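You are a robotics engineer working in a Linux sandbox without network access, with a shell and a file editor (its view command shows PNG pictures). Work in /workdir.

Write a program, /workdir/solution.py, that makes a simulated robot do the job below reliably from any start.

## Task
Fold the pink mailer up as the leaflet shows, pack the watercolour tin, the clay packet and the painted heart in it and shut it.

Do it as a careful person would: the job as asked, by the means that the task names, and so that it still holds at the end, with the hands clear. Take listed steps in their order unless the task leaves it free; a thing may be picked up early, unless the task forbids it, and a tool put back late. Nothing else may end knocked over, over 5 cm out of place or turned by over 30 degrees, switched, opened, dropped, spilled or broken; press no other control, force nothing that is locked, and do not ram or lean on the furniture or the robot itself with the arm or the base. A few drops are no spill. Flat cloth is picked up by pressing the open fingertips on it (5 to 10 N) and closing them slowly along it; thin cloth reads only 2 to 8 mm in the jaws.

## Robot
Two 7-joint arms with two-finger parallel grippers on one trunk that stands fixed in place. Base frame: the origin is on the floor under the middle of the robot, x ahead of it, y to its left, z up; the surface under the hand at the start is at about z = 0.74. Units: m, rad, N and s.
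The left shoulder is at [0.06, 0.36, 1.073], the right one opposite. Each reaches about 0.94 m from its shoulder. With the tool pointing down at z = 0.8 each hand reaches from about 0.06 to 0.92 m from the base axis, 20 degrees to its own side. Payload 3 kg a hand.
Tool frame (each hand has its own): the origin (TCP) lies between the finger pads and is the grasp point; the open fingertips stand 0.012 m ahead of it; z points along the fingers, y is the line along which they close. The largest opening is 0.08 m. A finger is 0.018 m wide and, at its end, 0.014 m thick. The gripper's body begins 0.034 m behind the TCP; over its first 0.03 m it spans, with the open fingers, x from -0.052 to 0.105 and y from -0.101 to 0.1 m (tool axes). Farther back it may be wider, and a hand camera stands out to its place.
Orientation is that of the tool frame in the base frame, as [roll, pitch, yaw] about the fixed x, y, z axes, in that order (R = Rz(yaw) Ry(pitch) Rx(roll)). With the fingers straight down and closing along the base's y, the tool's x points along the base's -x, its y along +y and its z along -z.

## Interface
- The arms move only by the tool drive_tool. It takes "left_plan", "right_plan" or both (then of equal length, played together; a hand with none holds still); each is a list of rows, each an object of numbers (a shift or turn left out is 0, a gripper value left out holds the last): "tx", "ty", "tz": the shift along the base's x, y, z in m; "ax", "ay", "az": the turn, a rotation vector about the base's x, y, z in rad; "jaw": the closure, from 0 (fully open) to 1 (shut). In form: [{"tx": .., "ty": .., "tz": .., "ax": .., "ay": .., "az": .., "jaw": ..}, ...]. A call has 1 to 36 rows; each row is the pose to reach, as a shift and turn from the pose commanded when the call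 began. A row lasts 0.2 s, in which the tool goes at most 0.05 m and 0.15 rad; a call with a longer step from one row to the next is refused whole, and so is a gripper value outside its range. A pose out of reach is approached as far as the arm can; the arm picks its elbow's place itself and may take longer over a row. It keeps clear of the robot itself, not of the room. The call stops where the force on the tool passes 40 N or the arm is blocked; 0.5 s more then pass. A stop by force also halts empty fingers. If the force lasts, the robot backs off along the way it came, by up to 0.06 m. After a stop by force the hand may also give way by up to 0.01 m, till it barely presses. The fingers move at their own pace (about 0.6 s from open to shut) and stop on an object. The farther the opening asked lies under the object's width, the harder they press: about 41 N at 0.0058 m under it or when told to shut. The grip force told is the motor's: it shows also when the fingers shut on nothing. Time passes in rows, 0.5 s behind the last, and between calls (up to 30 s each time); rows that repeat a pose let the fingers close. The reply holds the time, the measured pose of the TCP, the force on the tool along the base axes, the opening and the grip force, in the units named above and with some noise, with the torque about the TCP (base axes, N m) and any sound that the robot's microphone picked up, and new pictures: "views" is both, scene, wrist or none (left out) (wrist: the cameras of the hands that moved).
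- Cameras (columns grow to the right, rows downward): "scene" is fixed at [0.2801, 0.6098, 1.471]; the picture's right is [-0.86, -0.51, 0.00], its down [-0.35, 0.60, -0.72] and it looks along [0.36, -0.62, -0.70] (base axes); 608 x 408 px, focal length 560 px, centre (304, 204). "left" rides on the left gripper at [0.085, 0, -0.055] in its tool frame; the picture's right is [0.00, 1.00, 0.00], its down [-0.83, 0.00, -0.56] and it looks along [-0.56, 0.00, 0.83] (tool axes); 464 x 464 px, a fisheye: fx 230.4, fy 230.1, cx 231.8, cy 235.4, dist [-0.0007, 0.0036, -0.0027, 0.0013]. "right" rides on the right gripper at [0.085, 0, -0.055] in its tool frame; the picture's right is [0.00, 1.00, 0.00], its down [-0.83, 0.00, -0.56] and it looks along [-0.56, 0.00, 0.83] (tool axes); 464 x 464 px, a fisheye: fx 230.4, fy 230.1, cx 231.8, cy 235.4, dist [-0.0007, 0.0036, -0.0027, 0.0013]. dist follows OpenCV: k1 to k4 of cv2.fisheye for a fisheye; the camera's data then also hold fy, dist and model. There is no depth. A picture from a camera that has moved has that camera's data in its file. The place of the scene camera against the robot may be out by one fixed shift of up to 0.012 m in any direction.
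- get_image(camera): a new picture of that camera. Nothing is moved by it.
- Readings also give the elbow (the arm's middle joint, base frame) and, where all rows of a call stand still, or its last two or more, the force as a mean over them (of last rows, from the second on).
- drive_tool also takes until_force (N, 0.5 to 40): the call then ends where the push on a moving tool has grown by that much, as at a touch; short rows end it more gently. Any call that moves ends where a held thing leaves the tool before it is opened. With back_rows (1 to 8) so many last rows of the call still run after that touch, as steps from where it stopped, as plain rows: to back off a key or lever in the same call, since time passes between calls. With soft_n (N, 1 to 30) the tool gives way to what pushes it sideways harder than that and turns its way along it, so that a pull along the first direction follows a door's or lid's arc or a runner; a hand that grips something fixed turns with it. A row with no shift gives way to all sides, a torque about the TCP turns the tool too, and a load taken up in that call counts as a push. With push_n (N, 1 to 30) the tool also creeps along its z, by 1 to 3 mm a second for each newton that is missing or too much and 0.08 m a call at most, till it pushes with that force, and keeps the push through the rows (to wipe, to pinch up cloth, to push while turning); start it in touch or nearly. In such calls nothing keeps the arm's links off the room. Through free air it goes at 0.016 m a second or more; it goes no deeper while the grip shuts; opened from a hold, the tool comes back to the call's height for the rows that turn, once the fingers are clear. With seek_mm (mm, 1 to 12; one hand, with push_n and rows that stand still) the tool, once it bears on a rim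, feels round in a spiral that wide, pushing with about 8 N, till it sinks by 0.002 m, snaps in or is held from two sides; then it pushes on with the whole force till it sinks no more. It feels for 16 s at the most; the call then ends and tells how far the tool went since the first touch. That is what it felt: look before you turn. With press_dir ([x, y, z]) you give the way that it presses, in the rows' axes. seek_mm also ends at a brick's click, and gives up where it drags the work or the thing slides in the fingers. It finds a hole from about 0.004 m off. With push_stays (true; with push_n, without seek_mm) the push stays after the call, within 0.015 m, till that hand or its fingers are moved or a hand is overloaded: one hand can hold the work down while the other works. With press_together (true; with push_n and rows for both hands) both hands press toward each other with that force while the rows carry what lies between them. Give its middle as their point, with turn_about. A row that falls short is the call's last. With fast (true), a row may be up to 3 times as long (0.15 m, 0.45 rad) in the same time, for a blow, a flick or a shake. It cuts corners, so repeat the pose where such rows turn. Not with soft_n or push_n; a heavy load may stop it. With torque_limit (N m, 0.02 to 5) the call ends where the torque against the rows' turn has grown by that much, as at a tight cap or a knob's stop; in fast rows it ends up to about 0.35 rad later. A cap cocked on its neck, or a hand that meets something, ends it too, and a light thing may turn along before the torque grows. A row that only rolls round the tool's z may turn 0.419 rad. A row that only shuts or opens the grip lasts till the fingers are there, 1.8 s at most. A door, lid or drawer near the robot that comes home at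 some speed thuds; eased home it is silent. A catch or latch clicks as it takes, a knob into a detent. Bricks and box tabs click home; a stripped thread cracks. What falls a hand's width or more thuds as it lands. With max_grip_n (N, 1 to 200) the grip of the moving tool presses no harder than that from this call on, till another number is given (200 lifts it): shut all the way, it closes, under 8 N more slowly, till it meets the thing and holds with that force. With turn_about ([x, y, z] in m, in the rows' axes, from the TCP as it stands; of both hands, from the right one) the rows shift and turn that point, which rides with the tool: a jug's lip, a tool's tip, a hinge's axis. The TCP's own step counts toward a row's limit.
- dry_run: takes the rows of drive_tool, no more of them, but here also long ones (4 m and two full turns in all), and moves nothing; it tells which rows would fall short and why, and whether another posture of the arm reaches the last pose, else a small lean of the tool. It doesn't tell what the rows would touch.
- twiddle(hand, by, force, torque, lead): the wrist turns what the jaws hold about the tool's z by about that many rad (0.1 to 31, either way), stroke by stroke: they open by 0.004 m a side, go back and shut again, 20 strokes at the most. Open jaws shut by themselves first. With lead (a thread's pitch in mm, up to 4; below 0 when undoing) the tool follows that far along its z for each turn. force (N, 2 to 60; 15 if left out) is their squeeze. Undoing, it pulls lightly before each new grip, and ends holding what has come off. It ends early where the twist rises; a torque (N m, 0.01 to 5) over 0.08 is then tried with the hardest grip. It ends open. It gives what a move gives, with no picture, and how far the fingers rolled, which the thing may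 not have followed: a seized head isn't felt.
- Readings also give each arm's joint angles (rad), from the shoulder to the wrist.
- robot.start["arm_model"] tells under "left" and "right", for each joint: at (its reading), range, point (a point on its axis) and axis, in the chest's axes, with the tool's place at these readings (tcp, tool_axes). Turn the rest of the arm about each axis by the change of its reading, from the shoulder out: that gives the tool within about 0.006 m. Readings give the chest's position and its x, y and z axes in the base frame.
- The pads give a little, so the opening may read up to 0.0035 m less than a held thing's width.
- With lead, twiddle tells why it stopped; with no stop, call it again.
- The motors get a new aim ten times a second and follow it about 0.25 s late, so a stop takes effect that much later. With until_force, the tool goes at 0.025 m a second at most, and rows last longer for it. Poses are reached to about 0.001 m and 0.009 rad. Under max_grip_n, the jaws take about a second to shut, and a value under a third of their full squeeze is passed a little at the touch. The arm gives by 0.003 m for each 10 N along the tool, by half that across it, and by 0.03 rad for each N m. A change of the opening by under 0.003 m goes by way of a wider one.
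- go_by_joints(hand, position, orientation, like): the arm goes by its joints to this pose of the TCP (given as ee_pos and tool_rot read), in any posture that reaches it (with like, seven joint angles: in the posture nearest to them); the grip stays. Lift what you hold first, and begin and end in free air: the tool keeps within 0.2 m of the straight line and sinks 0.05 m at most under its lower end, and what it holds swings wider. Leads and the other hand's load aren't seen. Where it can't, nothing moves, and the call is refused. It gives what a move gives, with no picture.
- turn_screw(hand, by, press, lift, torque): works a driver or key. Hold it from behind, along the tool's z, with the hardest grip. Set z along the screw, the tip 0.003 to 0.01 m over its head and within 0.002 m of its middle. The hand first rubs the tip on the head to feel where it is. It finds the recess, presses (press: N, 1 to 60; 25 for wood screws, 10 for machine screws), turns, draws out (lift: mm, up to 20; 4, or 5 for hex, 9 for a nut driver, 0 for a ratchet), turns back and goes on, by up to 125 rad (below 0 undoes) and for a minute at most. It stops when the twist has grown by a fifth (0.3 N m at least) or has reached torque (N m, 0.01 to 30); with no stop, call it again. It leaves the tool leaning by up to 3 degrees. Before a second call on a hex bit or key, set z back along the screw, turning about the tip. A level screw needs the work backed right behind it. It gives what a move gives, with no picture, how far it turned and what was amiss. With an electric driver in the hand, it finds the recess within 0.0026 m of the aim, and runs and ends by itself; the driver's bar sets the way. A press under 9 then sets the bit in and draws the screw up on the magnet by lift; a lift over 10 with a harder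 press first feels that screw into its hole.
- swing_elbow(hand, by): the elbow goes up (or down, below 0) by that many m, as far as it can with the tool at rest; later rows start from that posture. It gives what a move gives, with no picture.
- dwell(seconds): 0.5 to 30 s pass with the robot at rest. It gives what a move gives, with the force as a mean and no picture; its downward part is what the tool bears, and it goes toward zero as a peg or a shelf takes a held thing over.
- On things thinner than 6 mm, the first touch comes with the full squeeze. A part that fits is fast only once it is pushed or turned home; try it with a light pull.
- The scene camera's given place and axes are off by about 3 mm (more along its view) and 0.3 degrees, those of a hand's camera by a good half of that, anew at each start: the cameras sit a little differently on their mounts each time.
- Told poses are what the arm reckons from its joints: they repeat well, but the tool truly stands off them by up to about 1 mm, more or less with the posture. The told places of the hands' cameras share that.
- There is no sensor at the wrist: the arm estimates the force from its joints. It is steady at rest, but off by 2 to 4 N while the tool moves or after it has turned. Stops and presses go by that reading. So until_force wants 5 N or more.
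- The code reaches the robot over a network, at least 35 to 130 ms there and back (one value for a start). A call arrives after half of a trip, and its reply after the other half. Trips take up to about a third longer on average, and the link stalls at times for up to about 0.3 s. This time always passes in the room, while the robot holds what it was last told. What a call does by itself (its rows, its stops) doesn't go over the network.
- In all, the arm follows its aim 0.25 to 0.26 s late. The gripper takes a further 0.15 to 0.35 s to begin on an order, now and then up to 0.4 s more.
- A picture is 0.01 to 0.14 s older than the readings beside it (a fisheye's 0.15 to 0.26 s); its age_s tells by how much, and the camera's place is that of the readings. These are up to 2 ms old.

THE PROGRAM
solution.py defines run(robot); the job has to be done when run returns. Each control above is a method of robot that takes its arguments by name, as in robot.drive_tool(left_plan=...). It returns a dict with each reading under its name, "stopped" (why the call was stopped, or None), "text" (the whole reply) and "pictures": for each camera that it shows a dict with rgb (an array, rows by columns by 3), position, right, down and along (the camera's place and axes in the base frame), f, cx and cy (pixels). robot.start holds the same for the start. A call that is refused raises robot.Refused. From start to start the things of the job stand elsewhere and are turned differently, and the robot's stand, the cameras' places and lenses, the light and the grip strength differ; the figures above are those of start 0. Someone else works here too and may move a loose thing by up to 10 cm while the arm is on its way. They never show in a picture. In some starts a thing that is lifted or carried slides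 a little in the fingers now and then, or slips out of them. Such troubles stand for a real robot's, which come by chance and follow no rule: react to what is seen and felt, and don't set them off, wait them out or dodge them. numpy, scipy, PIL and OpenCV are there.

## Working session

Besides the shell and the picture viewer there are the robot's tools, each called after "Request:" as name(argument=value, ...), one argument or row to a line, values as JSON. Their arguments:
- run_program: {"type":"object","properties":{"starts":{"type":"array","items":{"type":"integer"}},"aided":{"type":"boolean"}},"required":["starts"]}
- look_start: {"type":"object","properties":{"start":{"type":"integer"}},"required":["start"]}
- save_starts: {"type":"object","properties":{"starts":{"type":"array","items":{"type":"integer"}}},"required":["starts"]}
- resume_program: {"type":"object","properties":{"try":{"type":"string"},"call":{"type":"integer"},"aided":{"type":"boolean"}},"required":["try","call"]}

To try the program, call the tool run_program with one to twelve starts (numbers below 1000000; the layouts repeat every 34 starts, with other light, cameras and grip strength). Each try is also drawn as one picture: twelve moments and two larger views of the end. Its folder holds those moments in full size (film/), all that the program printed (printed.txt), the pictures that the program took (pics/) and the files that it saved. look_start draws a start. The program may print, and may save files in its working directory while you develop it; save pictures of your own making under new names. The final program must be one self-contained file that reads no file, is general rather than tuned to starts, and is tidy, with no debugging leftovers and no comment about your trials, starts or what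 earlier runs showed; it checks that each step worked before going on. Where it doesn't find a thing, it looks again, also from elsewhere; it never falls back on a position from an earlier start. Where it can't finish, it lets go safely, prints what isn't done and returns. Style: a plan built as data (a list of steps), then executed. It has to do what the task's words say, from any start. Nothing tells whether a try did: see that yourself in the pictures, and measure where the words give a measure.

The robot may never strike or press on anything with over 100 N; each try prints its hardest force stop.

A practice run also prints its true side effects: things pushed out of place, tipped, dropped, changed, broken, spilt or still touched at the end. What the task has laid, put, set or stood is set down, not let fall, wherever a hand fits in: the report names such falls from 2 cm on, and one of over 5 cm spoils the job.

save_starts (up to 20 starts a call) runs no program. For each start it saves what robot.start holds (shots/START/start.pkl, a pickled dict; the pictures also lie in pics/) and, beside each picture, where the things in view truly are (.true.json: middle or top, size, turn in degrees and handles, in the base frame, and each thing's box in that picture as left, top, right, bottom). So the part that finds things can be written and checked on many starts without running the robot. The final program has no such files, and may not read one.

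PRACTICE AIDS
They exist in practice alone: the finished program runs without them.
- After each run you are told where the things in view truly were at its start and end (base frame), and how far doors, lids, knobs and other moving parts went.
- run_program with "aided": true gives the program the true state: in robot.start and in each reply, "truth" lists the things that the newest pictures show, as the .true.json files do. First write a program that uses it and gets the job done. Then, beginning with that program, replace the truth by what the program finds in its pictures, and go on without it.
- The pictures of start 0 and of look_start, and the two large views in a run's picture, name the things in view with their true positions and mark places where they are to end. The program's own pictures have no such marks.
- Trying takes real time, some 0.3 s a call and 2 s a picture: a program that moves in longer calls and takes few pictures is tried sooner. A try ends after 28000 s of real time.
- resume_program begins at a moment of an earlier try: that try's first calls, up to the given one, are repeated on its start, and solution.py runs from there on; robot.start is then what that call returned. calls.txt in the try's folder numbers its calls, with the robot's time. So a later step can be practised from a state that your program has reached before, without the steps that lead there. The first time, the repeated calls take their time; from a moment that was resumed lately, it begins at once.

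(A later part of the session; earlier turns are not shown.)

```bash
cd /workdir; ls; ls dev; cat dev/lib1.py
```

```text
dev
pics
runs
shots
solution.py
start0
cam.py
l.sh
last.sh
lib0.py
lib1.py
mont.py
qq.py
replica.py
rr.py
s1.pkl
st1.py
st2.py
st3.py
import numpy as np, cv2, json, pickle, os, time
from scipy.spatial.transform import Rotation as Rot
np.set_printoptions(precision=1, suppress=True, linewidth=200)
DOWN=np.diag([-1.,1,-1]); HANDS=('left','right'); TIP=np.array([0,0,12.])
def rot(ax,deg): return Rot.from_euler(ax,deg,degrees=True).as_matrix()
def sind(a): return np.sin(np.radians(a))
def cosd(a): return np.cos(np.radians(a))
def att(yaw=0,lean=0,toward=0):
    """yaw 0: camera to -x. lean: body leans toward azimuth"""
    return Rot.from_rotvec(np.radians(lean)*np.array([-sind(toward),cosd(toward),0])).as_matrix()@rot('z',yaw)@DOWN
def P(p,R,jaw=None,at=TIP):
    return (np.array(p,float)-R@np.array(at,float),R,jaw)
def split(h,R):
    z=-R[:,2]; n=np.hypot(z[0],z[1])+1e-12; t=np.array([-z[1],z[0],0])/n*np.arctan2(n,z[2]); Q=Rot.from_rotvec(-t).as_matrix()@R@DOWN
    c=-np.pi/3 if h=='left' else np.pi/3
    return np.r_[t[:2],(np.arctan2(Q[1,0],Q[0,0])-c+np.pi)%(2*np.pi)-np.pi+c]
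def join(u): return Rot.from_rotvec([u[0],u[1],0]).as_matrix()@rot('z',np.degrees(u[2]))@DOWN
SHORT={'back wall':'BW','front wall':'FW','left outer wall':'LO','right outer wall':'RO','left wall top':'LT','right wall top':'RT','left inner wall':'LI','right inner wall':'RI','left front ear':'LFE','right front ear':'RFE','left back ear':'LBE','right back ear':'RBE','lid':'LID','tuck flap':'TK','left lid wing':'LW','right lid wing':'RW'}
class Bot:
    """mm, mailer frame, z=0 table"""
    def __init__(s,robot,frame=None):
        s.r=robot; s.last=robot.start; s.cmd={}
        if 'left_ee_pos' not in s.last: s.last=robot.dwell(seconds=0.5)
        s.o=np.array([563.,75,740]); s.F=np.eye(3)
        if frame is not None: s.o=np.array([frame[0],frame[1],740.]); s.F=rot('z',frame[2])
        for h in HANDS: s.sync(h)
    def world(s,h): return np.array(s.last[h+'_ee_pos'])*1000,Rot.from_euler('xyz',s.last[h+'_tool_rot']).as_matrix()
    def sync(s,h): s.cmd[h]=s.world(h)
    def tip(s,h,cmd=False,at=TIP):
        p,R=s.cmd[h] if cmd else s.world(h); return s.F.T@(p+R@np.array(at,float)-s.o)
    def R(s,h): return s.F.T@s.cmd[h][1]
    def rel(s,h,d,jaw=None): return P(s.tip(h,True)+d,s.R(h),jaw)
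    def move(s,left=None,right=None,v=40,w=0.13,tag='',free=False,**kw):
        ways={h:(x if isinstance(x,list) else [x]) for h,x in zip(HANDS,(left,right)) if x is not None}
        m=max(map(len,ways.values())); cur=dict(s.cmd); rows={h:[] for h in ways}
        for k in range(m):
            seg={};n=1
            for h,wy in ways.items():
                p,R,j=wy[min(k,len(wy)-1)]; p=s.o+s.F@p; R=s.F@R
                rv=split(h,R)-split(h,cur[h][1]); seg[h]=(p,R,j,rv)
                n=max(n,int(np.ceil(max(np.linalg.norm(p-cur[h][0])/v,np.linalg.norm(rv)/w))))
            for h,(p,R,j,rv) in seg.items():
                for i in range(1,n+1): rows[h].append((cur[h][0]+(p-cur[h][0])*i/n,join(split(h,cur[h][1])+rv*i/n),j))
                cur[h]=(p,R)
        N=len(next(iter(rows.values())))
        for a in range(0,N,36):
            plans={}
            for h in ways:
                pl=[]
                for p,R,j in rows[h][a:a+36]:
                    r=dict(zip(('tx','ty','tz','ax','ay','az'),map(float,np.r_[(p-s.cmd[h][0])/1000,Rot.from_matrix(R@s.cmd[h][1].T).as_rotvec()])))
                    if j is not None: r['jaw']=float(1-j/80)
                    pl.append(r)
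                plans[h+'_plan']=pl; s.cmd[h]=(p,R)
            s.last=s.r.drive_tool(**plans,**(kw if a+36>=N else {k:x for k,x in kw.items() if k!='views'}))
            extra=[l for l in s.last['text'].split('\n') if not l.startswith(('left_','right_','chest','clock','left joints allow','right joints allow','stops so far'))]
            if extra: print('   !!',tag,extra)
            if not os.environ.get('REPLICA'):
                with open('q.txt','a') as f: f.write(json.dumps([tag,s.last['clock']]+[list(map(float,s.last[h+'_joint angles'])) for h in HANDS])+'\n')
            if s.last['stopped']:
                for h in HANDS: s.sync(h)
                if "until_force" not in kw: s.truth(["scene","left","right"]); raise SystemExit
                break
            for h in ways:
                e=np.linalg.norm(s.world(h)[0]-s.cmd[h][0]); ea=Rot.from_matrix(s.world(h)[1]@s.cmd[h][1].T).magnitude()
                if e>14 or ea>0.08 or h+' hand out of reach' in s.last['text']: print('   !! off',tag,h,e,ea); s.sync(h)
                elif free: s.sync(h)
        if tag: s.show(tag,ways); s.truth()
        return s.last
    def reframe(s,cams=('left',)):
        s.truth(cams); m=s.T.get('pink mailer')
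        E=[];Y=[]
        for n,p,a in (('front wall',(-54,0),90),('back wall',(54,0),-90),('left outer wall',(0,88.2),0),('right outer wall',(0,-88.2),180)):
            t=s.T.get('pink mailer '+n)
            if t: Y.append((np.degrees(np.arctan2(t['axis'][1],t['axis'][0]))-a+180)%360-180); E.append((np.array(t['pivot'][:2])*1000,p))
        if not Y: print('   no frame'); return
        s.F=rot('z',np.mean(Y))
        if m: E.append((np.array(m['centre'][:2])*1000,(0,0)))
        s.o[:2]=np.mean([q-s.F[:2,:2]@p for q,p in E],0); print('     frame',s.o[:2],round(np.mean(Y),1))
    def show(s,tag,hs=HANDS):
        if os.environ.get('REPLICA'): s.r.snap(tag)
        print(f"{tag} t={s.last['clock']}",*[f"| {h[0]} e{s.tip(h)-s.tip(h,True)} F{(s.F.T@s.last[h+'_force']).round().astype(int)} g{s.last[h+'_finger_gap']*1000:.1f}" for h in hs])
    def truth(s,cams=(),r=None):
        r=r or s.last
        for c in cams: r=s.r.get_image(camera=c)
        T={t['name']:t for t in r.get('truth',[])}; s.T=T
        s.A={SHORT[n[12:]]:t['now'] for n,t in T.items() if 'now' in t and n[12:] in SHORT}
        m=T.get('pink mailer',{})
        old=s.__dict__.setdefault('old',{}); ch=[k for k in SHORT.values() if k in s.A and abs(s.A[k]-old.get(k,0))>1.2]; old.update({k:s.A[k] for k in ch})
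        d=np.r_[s.F.T@(np.array(m['centre'])*1000-s.o)-[0,0,1.5],m['yaw']+90-np.degrees(np.arctan2(s.F[1,0],s.F[0,0])),m['tilt']] if m else np.zeros(5)
        if ch or abs(d).max()>1.2: print('     T',d.round().astype(int) if abs(d).max()>1.2 else '',' '.join(f'{k}={s.A[k]:.0f}' for k in ch))
import builtins
def print(*a,**k):
    if os.environ.get('REPLICA'): builtins.print(*a,**k); return
    with open('log.txt','a') as f: builtins.print(*a,**k,file=f)
```

```bash
cd /workdir; cat dev/st2.py; cat dev/st3.py; cat dev/last.sh dev/l.sh; ls runs/021_start0 runs/021_start0/pics
```

```text
BACKF=[-8.7,0,12]; CAMF=[8.7,0,12]; SG={'left':1,'right':-1}
def F(b,h): return b.F.T@b.last[h+'_force']
def hold(b,h,x,y,R,top=70,z0=6.5,N=18,low=14):
    b.move(**{h:[P([x,y,top],R,80),P([x,y,low],R,80)]},free=True); f0=F(b,h)
    b.move(**{h:P([x,y,z0-4],R)},v=4)
    for k in range(2):
        f=F(b,h)-f0; b.move(**{h:b.rel(h,[f[0]/4,f[1]/4,-np.clip(N-f[2],-9,9)/2.6])},v=3,tag=f'hold{f.round()}')
def unhold(b,h,z=70):
    b.move(**{h:b.rel(h,[0,0,14])},v=5); b.move(**{h:b.rel(h,[0,0,z])},free=True)
def shift(b,xt):
    o=b.F.T@(np.array([xt,b.o[1],740])-b.o); Q=b.F.T
    def both(f): return {h:f(s) for h,s in SG.items()}
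    b.move(**both(lambda s:[P([58,s*188,90],DOWN,0,CAMF),P([58,s*188,8],DOWN,0,CAMF)]),free=True)
    b.move(**both(lambda s:P([58,s*188,-1],DOWN,0,CAMF)),v=3,tag='touch'); z={s:b.tip(h)[2]+.5 for h,s in SG.items()}
    b.move(**both(lambda s:[P([58,s*188,z[s]],DOWN,0,CAMF),P([50,s*188,z[s]],DOWN,0,CAMF),P(o+Q@[50,s*188,z[s]],Q@DOWN,0,CAMF)]),v=6,tag='shift')
    b.move(**{h:[b.rel(h,[6,0,3]),b.rel(h,[6,0,120])] for h in SG},free=True); b.reframe()
def scoop(px,r,a,Y,l,d):
    """face of the finger, d above its tip, at the lower corner of an edge r from the hinge at px"""
    return P([px-r*cosd(a)-1.5*sind(a),Y,1.5+r*sind(a)-1.5*cosd(a)],att(180,l,180),0,[8.7,0,12-d])
def crease_back(b,A=58):
    Y=-65
    hold(b,'left',90,25,att(180,12,0),N=15)
    b.move(right=[P([-60,Y-100,120],att(90),0),P([-140,Y-20,80],att(170,15,180),0),scoop(54,195,0,Y,40,18)],free=True)
    b.move(right=scoop(54,172,0,Y,40,18),v=8)
    def arc(a): return scoop(54,171.5,a,Y,40-.1*a,18)
    b.move(right=[arc(a) for a in range(4,31,4)],v=12,tag='b28')
    b.move(right=[arc(a) for a in range(30,A+1,4)],v=12,tag='bA'); b.truth(['scene'])
    b.move(right=[arc(a) for a in range(A-6,-1,-6)]+[scoop(54,180,0,Y,40,18)],v=20,tag='b0')
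    b.move(left=b.rel('left',[0,0,14]),v=5); b.move(left=[b.rel('left',[0,20,90]),P([18,20,100],att(180,15,0),80)],free=True,tag='free'); b.truth(['left'])
def crease_front(b,Y=-65):
    hold(b,'left',18,20,att(180,15,0),low=30,N=22); b.reframe(['right'])
    def arc(a): return scoop(-54,64.5+a*.04*(a<50),a,Y,np.interp(a,[0,70],[40,25]),18)
    def tip(a,r=50): return scoop(-54,r,a,Y,25,0)
    b.move(right=[scoop(-54,72,0,Y,40,18),arc(0)],v=8)
    b.move(right=[arc(a) for a in range(5,36,5)],v=8,tag='f35')
    b.move(right=[arc(a) for a in range(40,76,5)]+[tip(80,47),tip(92)],v=8,tag='f85')
    b.move(right=[tip(70),tip(55),scoop(-54,75,35,Y,25,0)],v=15,tag='f rel')
    b.move(right=P([-130,-100,110],att(160,10,180)),free=True); unhold(b,'left')
def fold_back(b,T=10):
    def pt(x,z,l=0,y=30): return P([x,y,z],att(0,l,180),0,CAMF)
    def arc(a,r=203): return pt(54+r*cosd(a)+1.5*sind(a),1.5+r*sind(a)-1.5*cosd(a))
    def edge(a,c=3): return pt(54+(226-c)*cosd(a)+1.5*sind(a)+2,226*sind(a)-25,np.interp(a,[20,60],[6,0]))
    b.move(left=[P([120,60,200],att(-45),0),pt(280,135,10)],free=True)
    b.reframe(['left']); a0=b.old.get('BW',22)
    b.move(left=edge(a0,-8),tag='behind')
    for a,a1 in((a0,45),(50,90)): b.move(left=[edge(a) for a in np.arange(a,a1+1,5)],v=20,tag=f'bw{a1}')
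    b.move(left=[arc(a) for a in range(95,141,5)]+[arc(143)],v=20,tag='bw143')
    b.truth(['right']); b.last=b.r.dwell(seconds=T)
    b.move(left=[arc(a) for a in range(130,89,-10)]+[edge(80),edge(70),pt(130,260),pt(60,270,0,220)],v=40,tag='bw rel'); b.truth(['scene','right'])
def fold_front(b,T=10,Y=-55,A=145):
    def pt(x,z): return P([x,Y,z],att(-90,20,90),0,[8.7,13,12])
    def arc(a,r=50): return pt(-54-r*cosd(a)-1.5*sind(a),1.5+r*sind(a)-1.5*cosd(a))
    b.move(right=P([-20,-178,100],att(90,15,-90),80),left=P([-20,40,120],att(-120,15,70),0))
    hold(b,'right',0,-178,att(90,15,-90),N=24); b.reframe(['right'])
    b.move(left=[pt(-120,80),pt(-118,22)],v=25)
    b.move(left=[pt(-104,24),pt(-88,36),pt(-72,45),arc(90)],v=8,tag='fw90')
    b.move(left=[arc(a) for a in range(95,126,5)],v=8,tag='fw125')
    b.move(left=[arc(a) for a in range(130,A+1,5)],v=8,tag='fwA'); b.truth(['left'])
    b.last=b.r.dwell(seconds=T)
    b.move(left=[arc(a) for a in range(A-10,69,-10)]+[pt(-95,50),pt(-100,110)],v=15,tag='fw rel'); b.truth(['scene','right'])
def poke(c,n,R):
    m=R.T@np.array(n,float); return P(c,R,0,[8.7*np.tanh(6*m[0]),14*np.tanh(6*m[1]),12])
def ear(b,h,f,T=6,E=138):
    """f=-1 front, +1 back"""
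    s=SG[h]
    def at(e,r=None,z=None):
        r=r or np.interp(e,[30,80,138],[40,29,41]); z=z or np.interp(e,[10,55,95,138],[24,42,42,35])
        n=np.array([-f*cosd(e),-s*sind(e),0]); c=np.array([f*(56-r*sind(e)),s*(85+r*cosd(e)),z])-1.5*n
        if e<20: n=np.array([-f*cosd(20),-s*sind(20),0])
        y=np.interp(e,[45,125],[90,25]); return poke(c,n,att(-s*y,np.interp(e,[45,100],[30,16]),s*(180-y)))
    b.move(**{h:[P([f*30,s*175,100],att(-s*80,25,s*95),0),at(-20,80,80),at(-20,80),at(-30,47)]},free=True,tag='at ear')
    b.move(**{h:[at(e) for e in range(-20,31,10)]},v=10,tag='e30'); b.truth([h])
    b.move(**{h:[at(e) for e in range(40,71,10)]},v=10,tag='e70')
    b.move(**{h:[at(e) for e in range(80,E,10)]+[at(E)]},v=10,tag='e138'); b.truth([h])
    b.last=b.r.dwell(seconds=T)
    b.move(**{h:[at(e) for e in range(120,49,-15)]+[P([f*15,s*160,70],att(-s*80,25,s*95),0)]},v=20,tag='e rel'); b.truth([h])
def ears(b):
    ear(b,'left',-1); ear(b,'left',1)
    hold(b,'left',0,178,att(-90,15,90)); unhold(b,'right',100); b.reframe(['right'])
    ear(b,'right',-1); ear(b,'right',1); unhold(b,'left',100)
def both(f): return {h:f(s) for h,s in SG.items()}
def side_edge(s,a,c,d=0,l=0,dz=0):
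    r=131-c; return P([0,s*(88.2+r*cosd(a)+1.5*sind(a)),1.5+r*sind(a)-1.5*cosd(a)+dz],att(-90*s,l,90*s),0,[-8.7,0,12-d])
def crease_sides(b,c=2.5,A=60):
    b.move(**both(lambda s:[side_edge(s,0,-5,dz=70),side_edge(s,0,-5,dz=8)]),free=True); b.reframe(['left'])
    b.move(**both(lambda s:side_edge(s,0,-3,dz=-1)),v=3,tag='touch'); z={s:b.tip(h)[2]+.1 for h,s in SG.items()}
    for k in(-1,0,1,c): b.move(**both(lambda s:side_edge(s,0,k,dz=z[s])),v=2,tag=f'c{k}')
    for a0,a1 in((3,15),(18,30),(33,45),(48,A)): b.move(**both(lambda s:[side_edge(s,a,c,dz=z[s]) for a in range(a0,a1+1,3)]),v=8,tag=f's{a1}')
    b.move(**{h:[b.rel(h,[0,s*15,12]),b.rel(h,[0,s*75,0])] for h,s in SG.items()},v=25,tag='rel'); b.truth(['scene'])
#!/bin/bash
d=$(ls -d /workdir/runs/*|sort -V|tail -1); date +%H:%M; echo $d; cat $d/log.txt; ls $d/pics/ | grep png | tr '\n' ' ' | sed 's/.png//g'
#!/bin/bash
/workdir/dev/last.sh 2>/dev/null | uniq | grep -v '^hold\|^at ear\|\] $'
runs/021_start0:
calls.txt
film
film.png
log.txt
pics
printed.txt
q.txt
solution.py

runs/021_start0/pics:
072_scene.json
072_scene.png
076_left.json
076_left.png
079_scene.json
079_scene.png
080_left.json
080_left.png
081_right.json
081_right.png
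```

```bash
cd /workdir; cat runs/021_start0/log.txt; cat dev/mont.py; python dev/mont.py 3 1.3 0 runs/021_start0/pics/079_scene.png runs/021_start0/pics/080_left.png runs/021_start0/pics/081_right.png; cat dev/rr.py
```

```text
     T [-70   0   0   0   0] BW=78 FW=83 RBE=-1 LID=1 TK=2
     frame [492.8  74.5] 0.6
at ear t=119.7 | l e[0. 0. 0.] F[-3  0  0] g0.0
     T  LBE=-1
e30 t=121.8 | l e[-0.6  0.  -0.4] F[-5  1  0] g0.0
     T [ 0  0  2 -1  2] FW=88 RO=2 LFE=27
     T [ 0  0  2 -1  2] 
e70 t=124.1 | l e[-0.7 -0.3  0.2] F[-4  0  0] g0.0
     T [ 0 -1  6 -1  3] FW=86 LFE=68
   !! e138 ['stopped in row 12 (right hand): the force on the tool passed its limit at 40 N (the readings are from after the stop); the commanded pose is now the measured one']
     T [  6 -28   0   1   0] RO=0 LFE=74
import sys,cv2,numpy as np
def mont(out,files,cols=3,scale=1.0,flip=False):
    a=[]
    for f in files:
        i=cv2.imread(f)
        if flip and i.shape[0]==i.shape[1]: i=i[::-1,::-1].copy()
        i=cv2.resize(i,None,fx=scale,fy=scale,interpolation=cv2.INTER_CUBIC if scale>1 else cv2.INTER_AREA)
        cv2.putText(i,f.split('/')[-1][:-4],(4,16),0,0.55,(0,255,255),2); a.append(i)
    H=max(i.shape[0] for i in a);W=max(i.shape[1] for i in a)
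    a=[cv2.copyMakeBorder(i,0,H-i.shape[0],0,W-i.shape[1],0) for i in a]
    while len(a)%cols:a.append(a[0]*0)
    cv2.imwrite(out,np.vstack([np.hstack(a[i:i+cols]) for i in range(0,len(a),cols)]))
if __name__=='__main__':
    mont('/workdir/pics/z.png',sys.argv[4:],int(sys.argv[1]),float(sys.argv[2]),int(sys.argv[3]))
import os,sys,time;os.environ['REPLICA']='1'
from replica import *
def setup(files,state=None,frame=(563,75,0),**k):
    G={}
    for f in ['lib1.py']+files: exec(open(f).read(),G)
    s=Sim(frame,**k)
    if state: s.load(state)
    b=G['Bot'](s,frame); b.reframe(); return G,s,b
EXT=[(563,75,0),(504,108,-12),(580,110,2),(580,260,4),(556,313,-8),(523,320,9),(510,267,11)]
def kin(files,fs,frames=EXT):
    import io,contextlib,re
    for fr in frames:
        out=[]
        with contextlib.redirect_stdout(io.StringIO()): G,s,b=setup(files,frame=fr,kin=True)
        b.reframe=b.truth=lambda *a:0; b.old={}
        for f in fs:
            o=io.StringIO();W={}
            with contextlib.redirect_stdout(o): exec(f,G,{'b':b})
            for i,l in enumerate(o.getvalue().split('\n')):
                m=re.match(r" *!! (.*) \['C (.*)'\]",l)
                for x in(m.group(2).split(', ') if m else []):
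                    k,v=x.rsplit(' ',1);v=float(v)*(-1 if 'IK' in k else 1)
                    if v<W.get(k,(99,))[0]: W[k]=(v,m.group(1)[:8] or i)
            out.append(f.split('(')[0]+':'+','.join(f'{k}={v:.0f}@{t}' for k,(v,t) in W.items()))
        print(fr,' | '.join(out))
```

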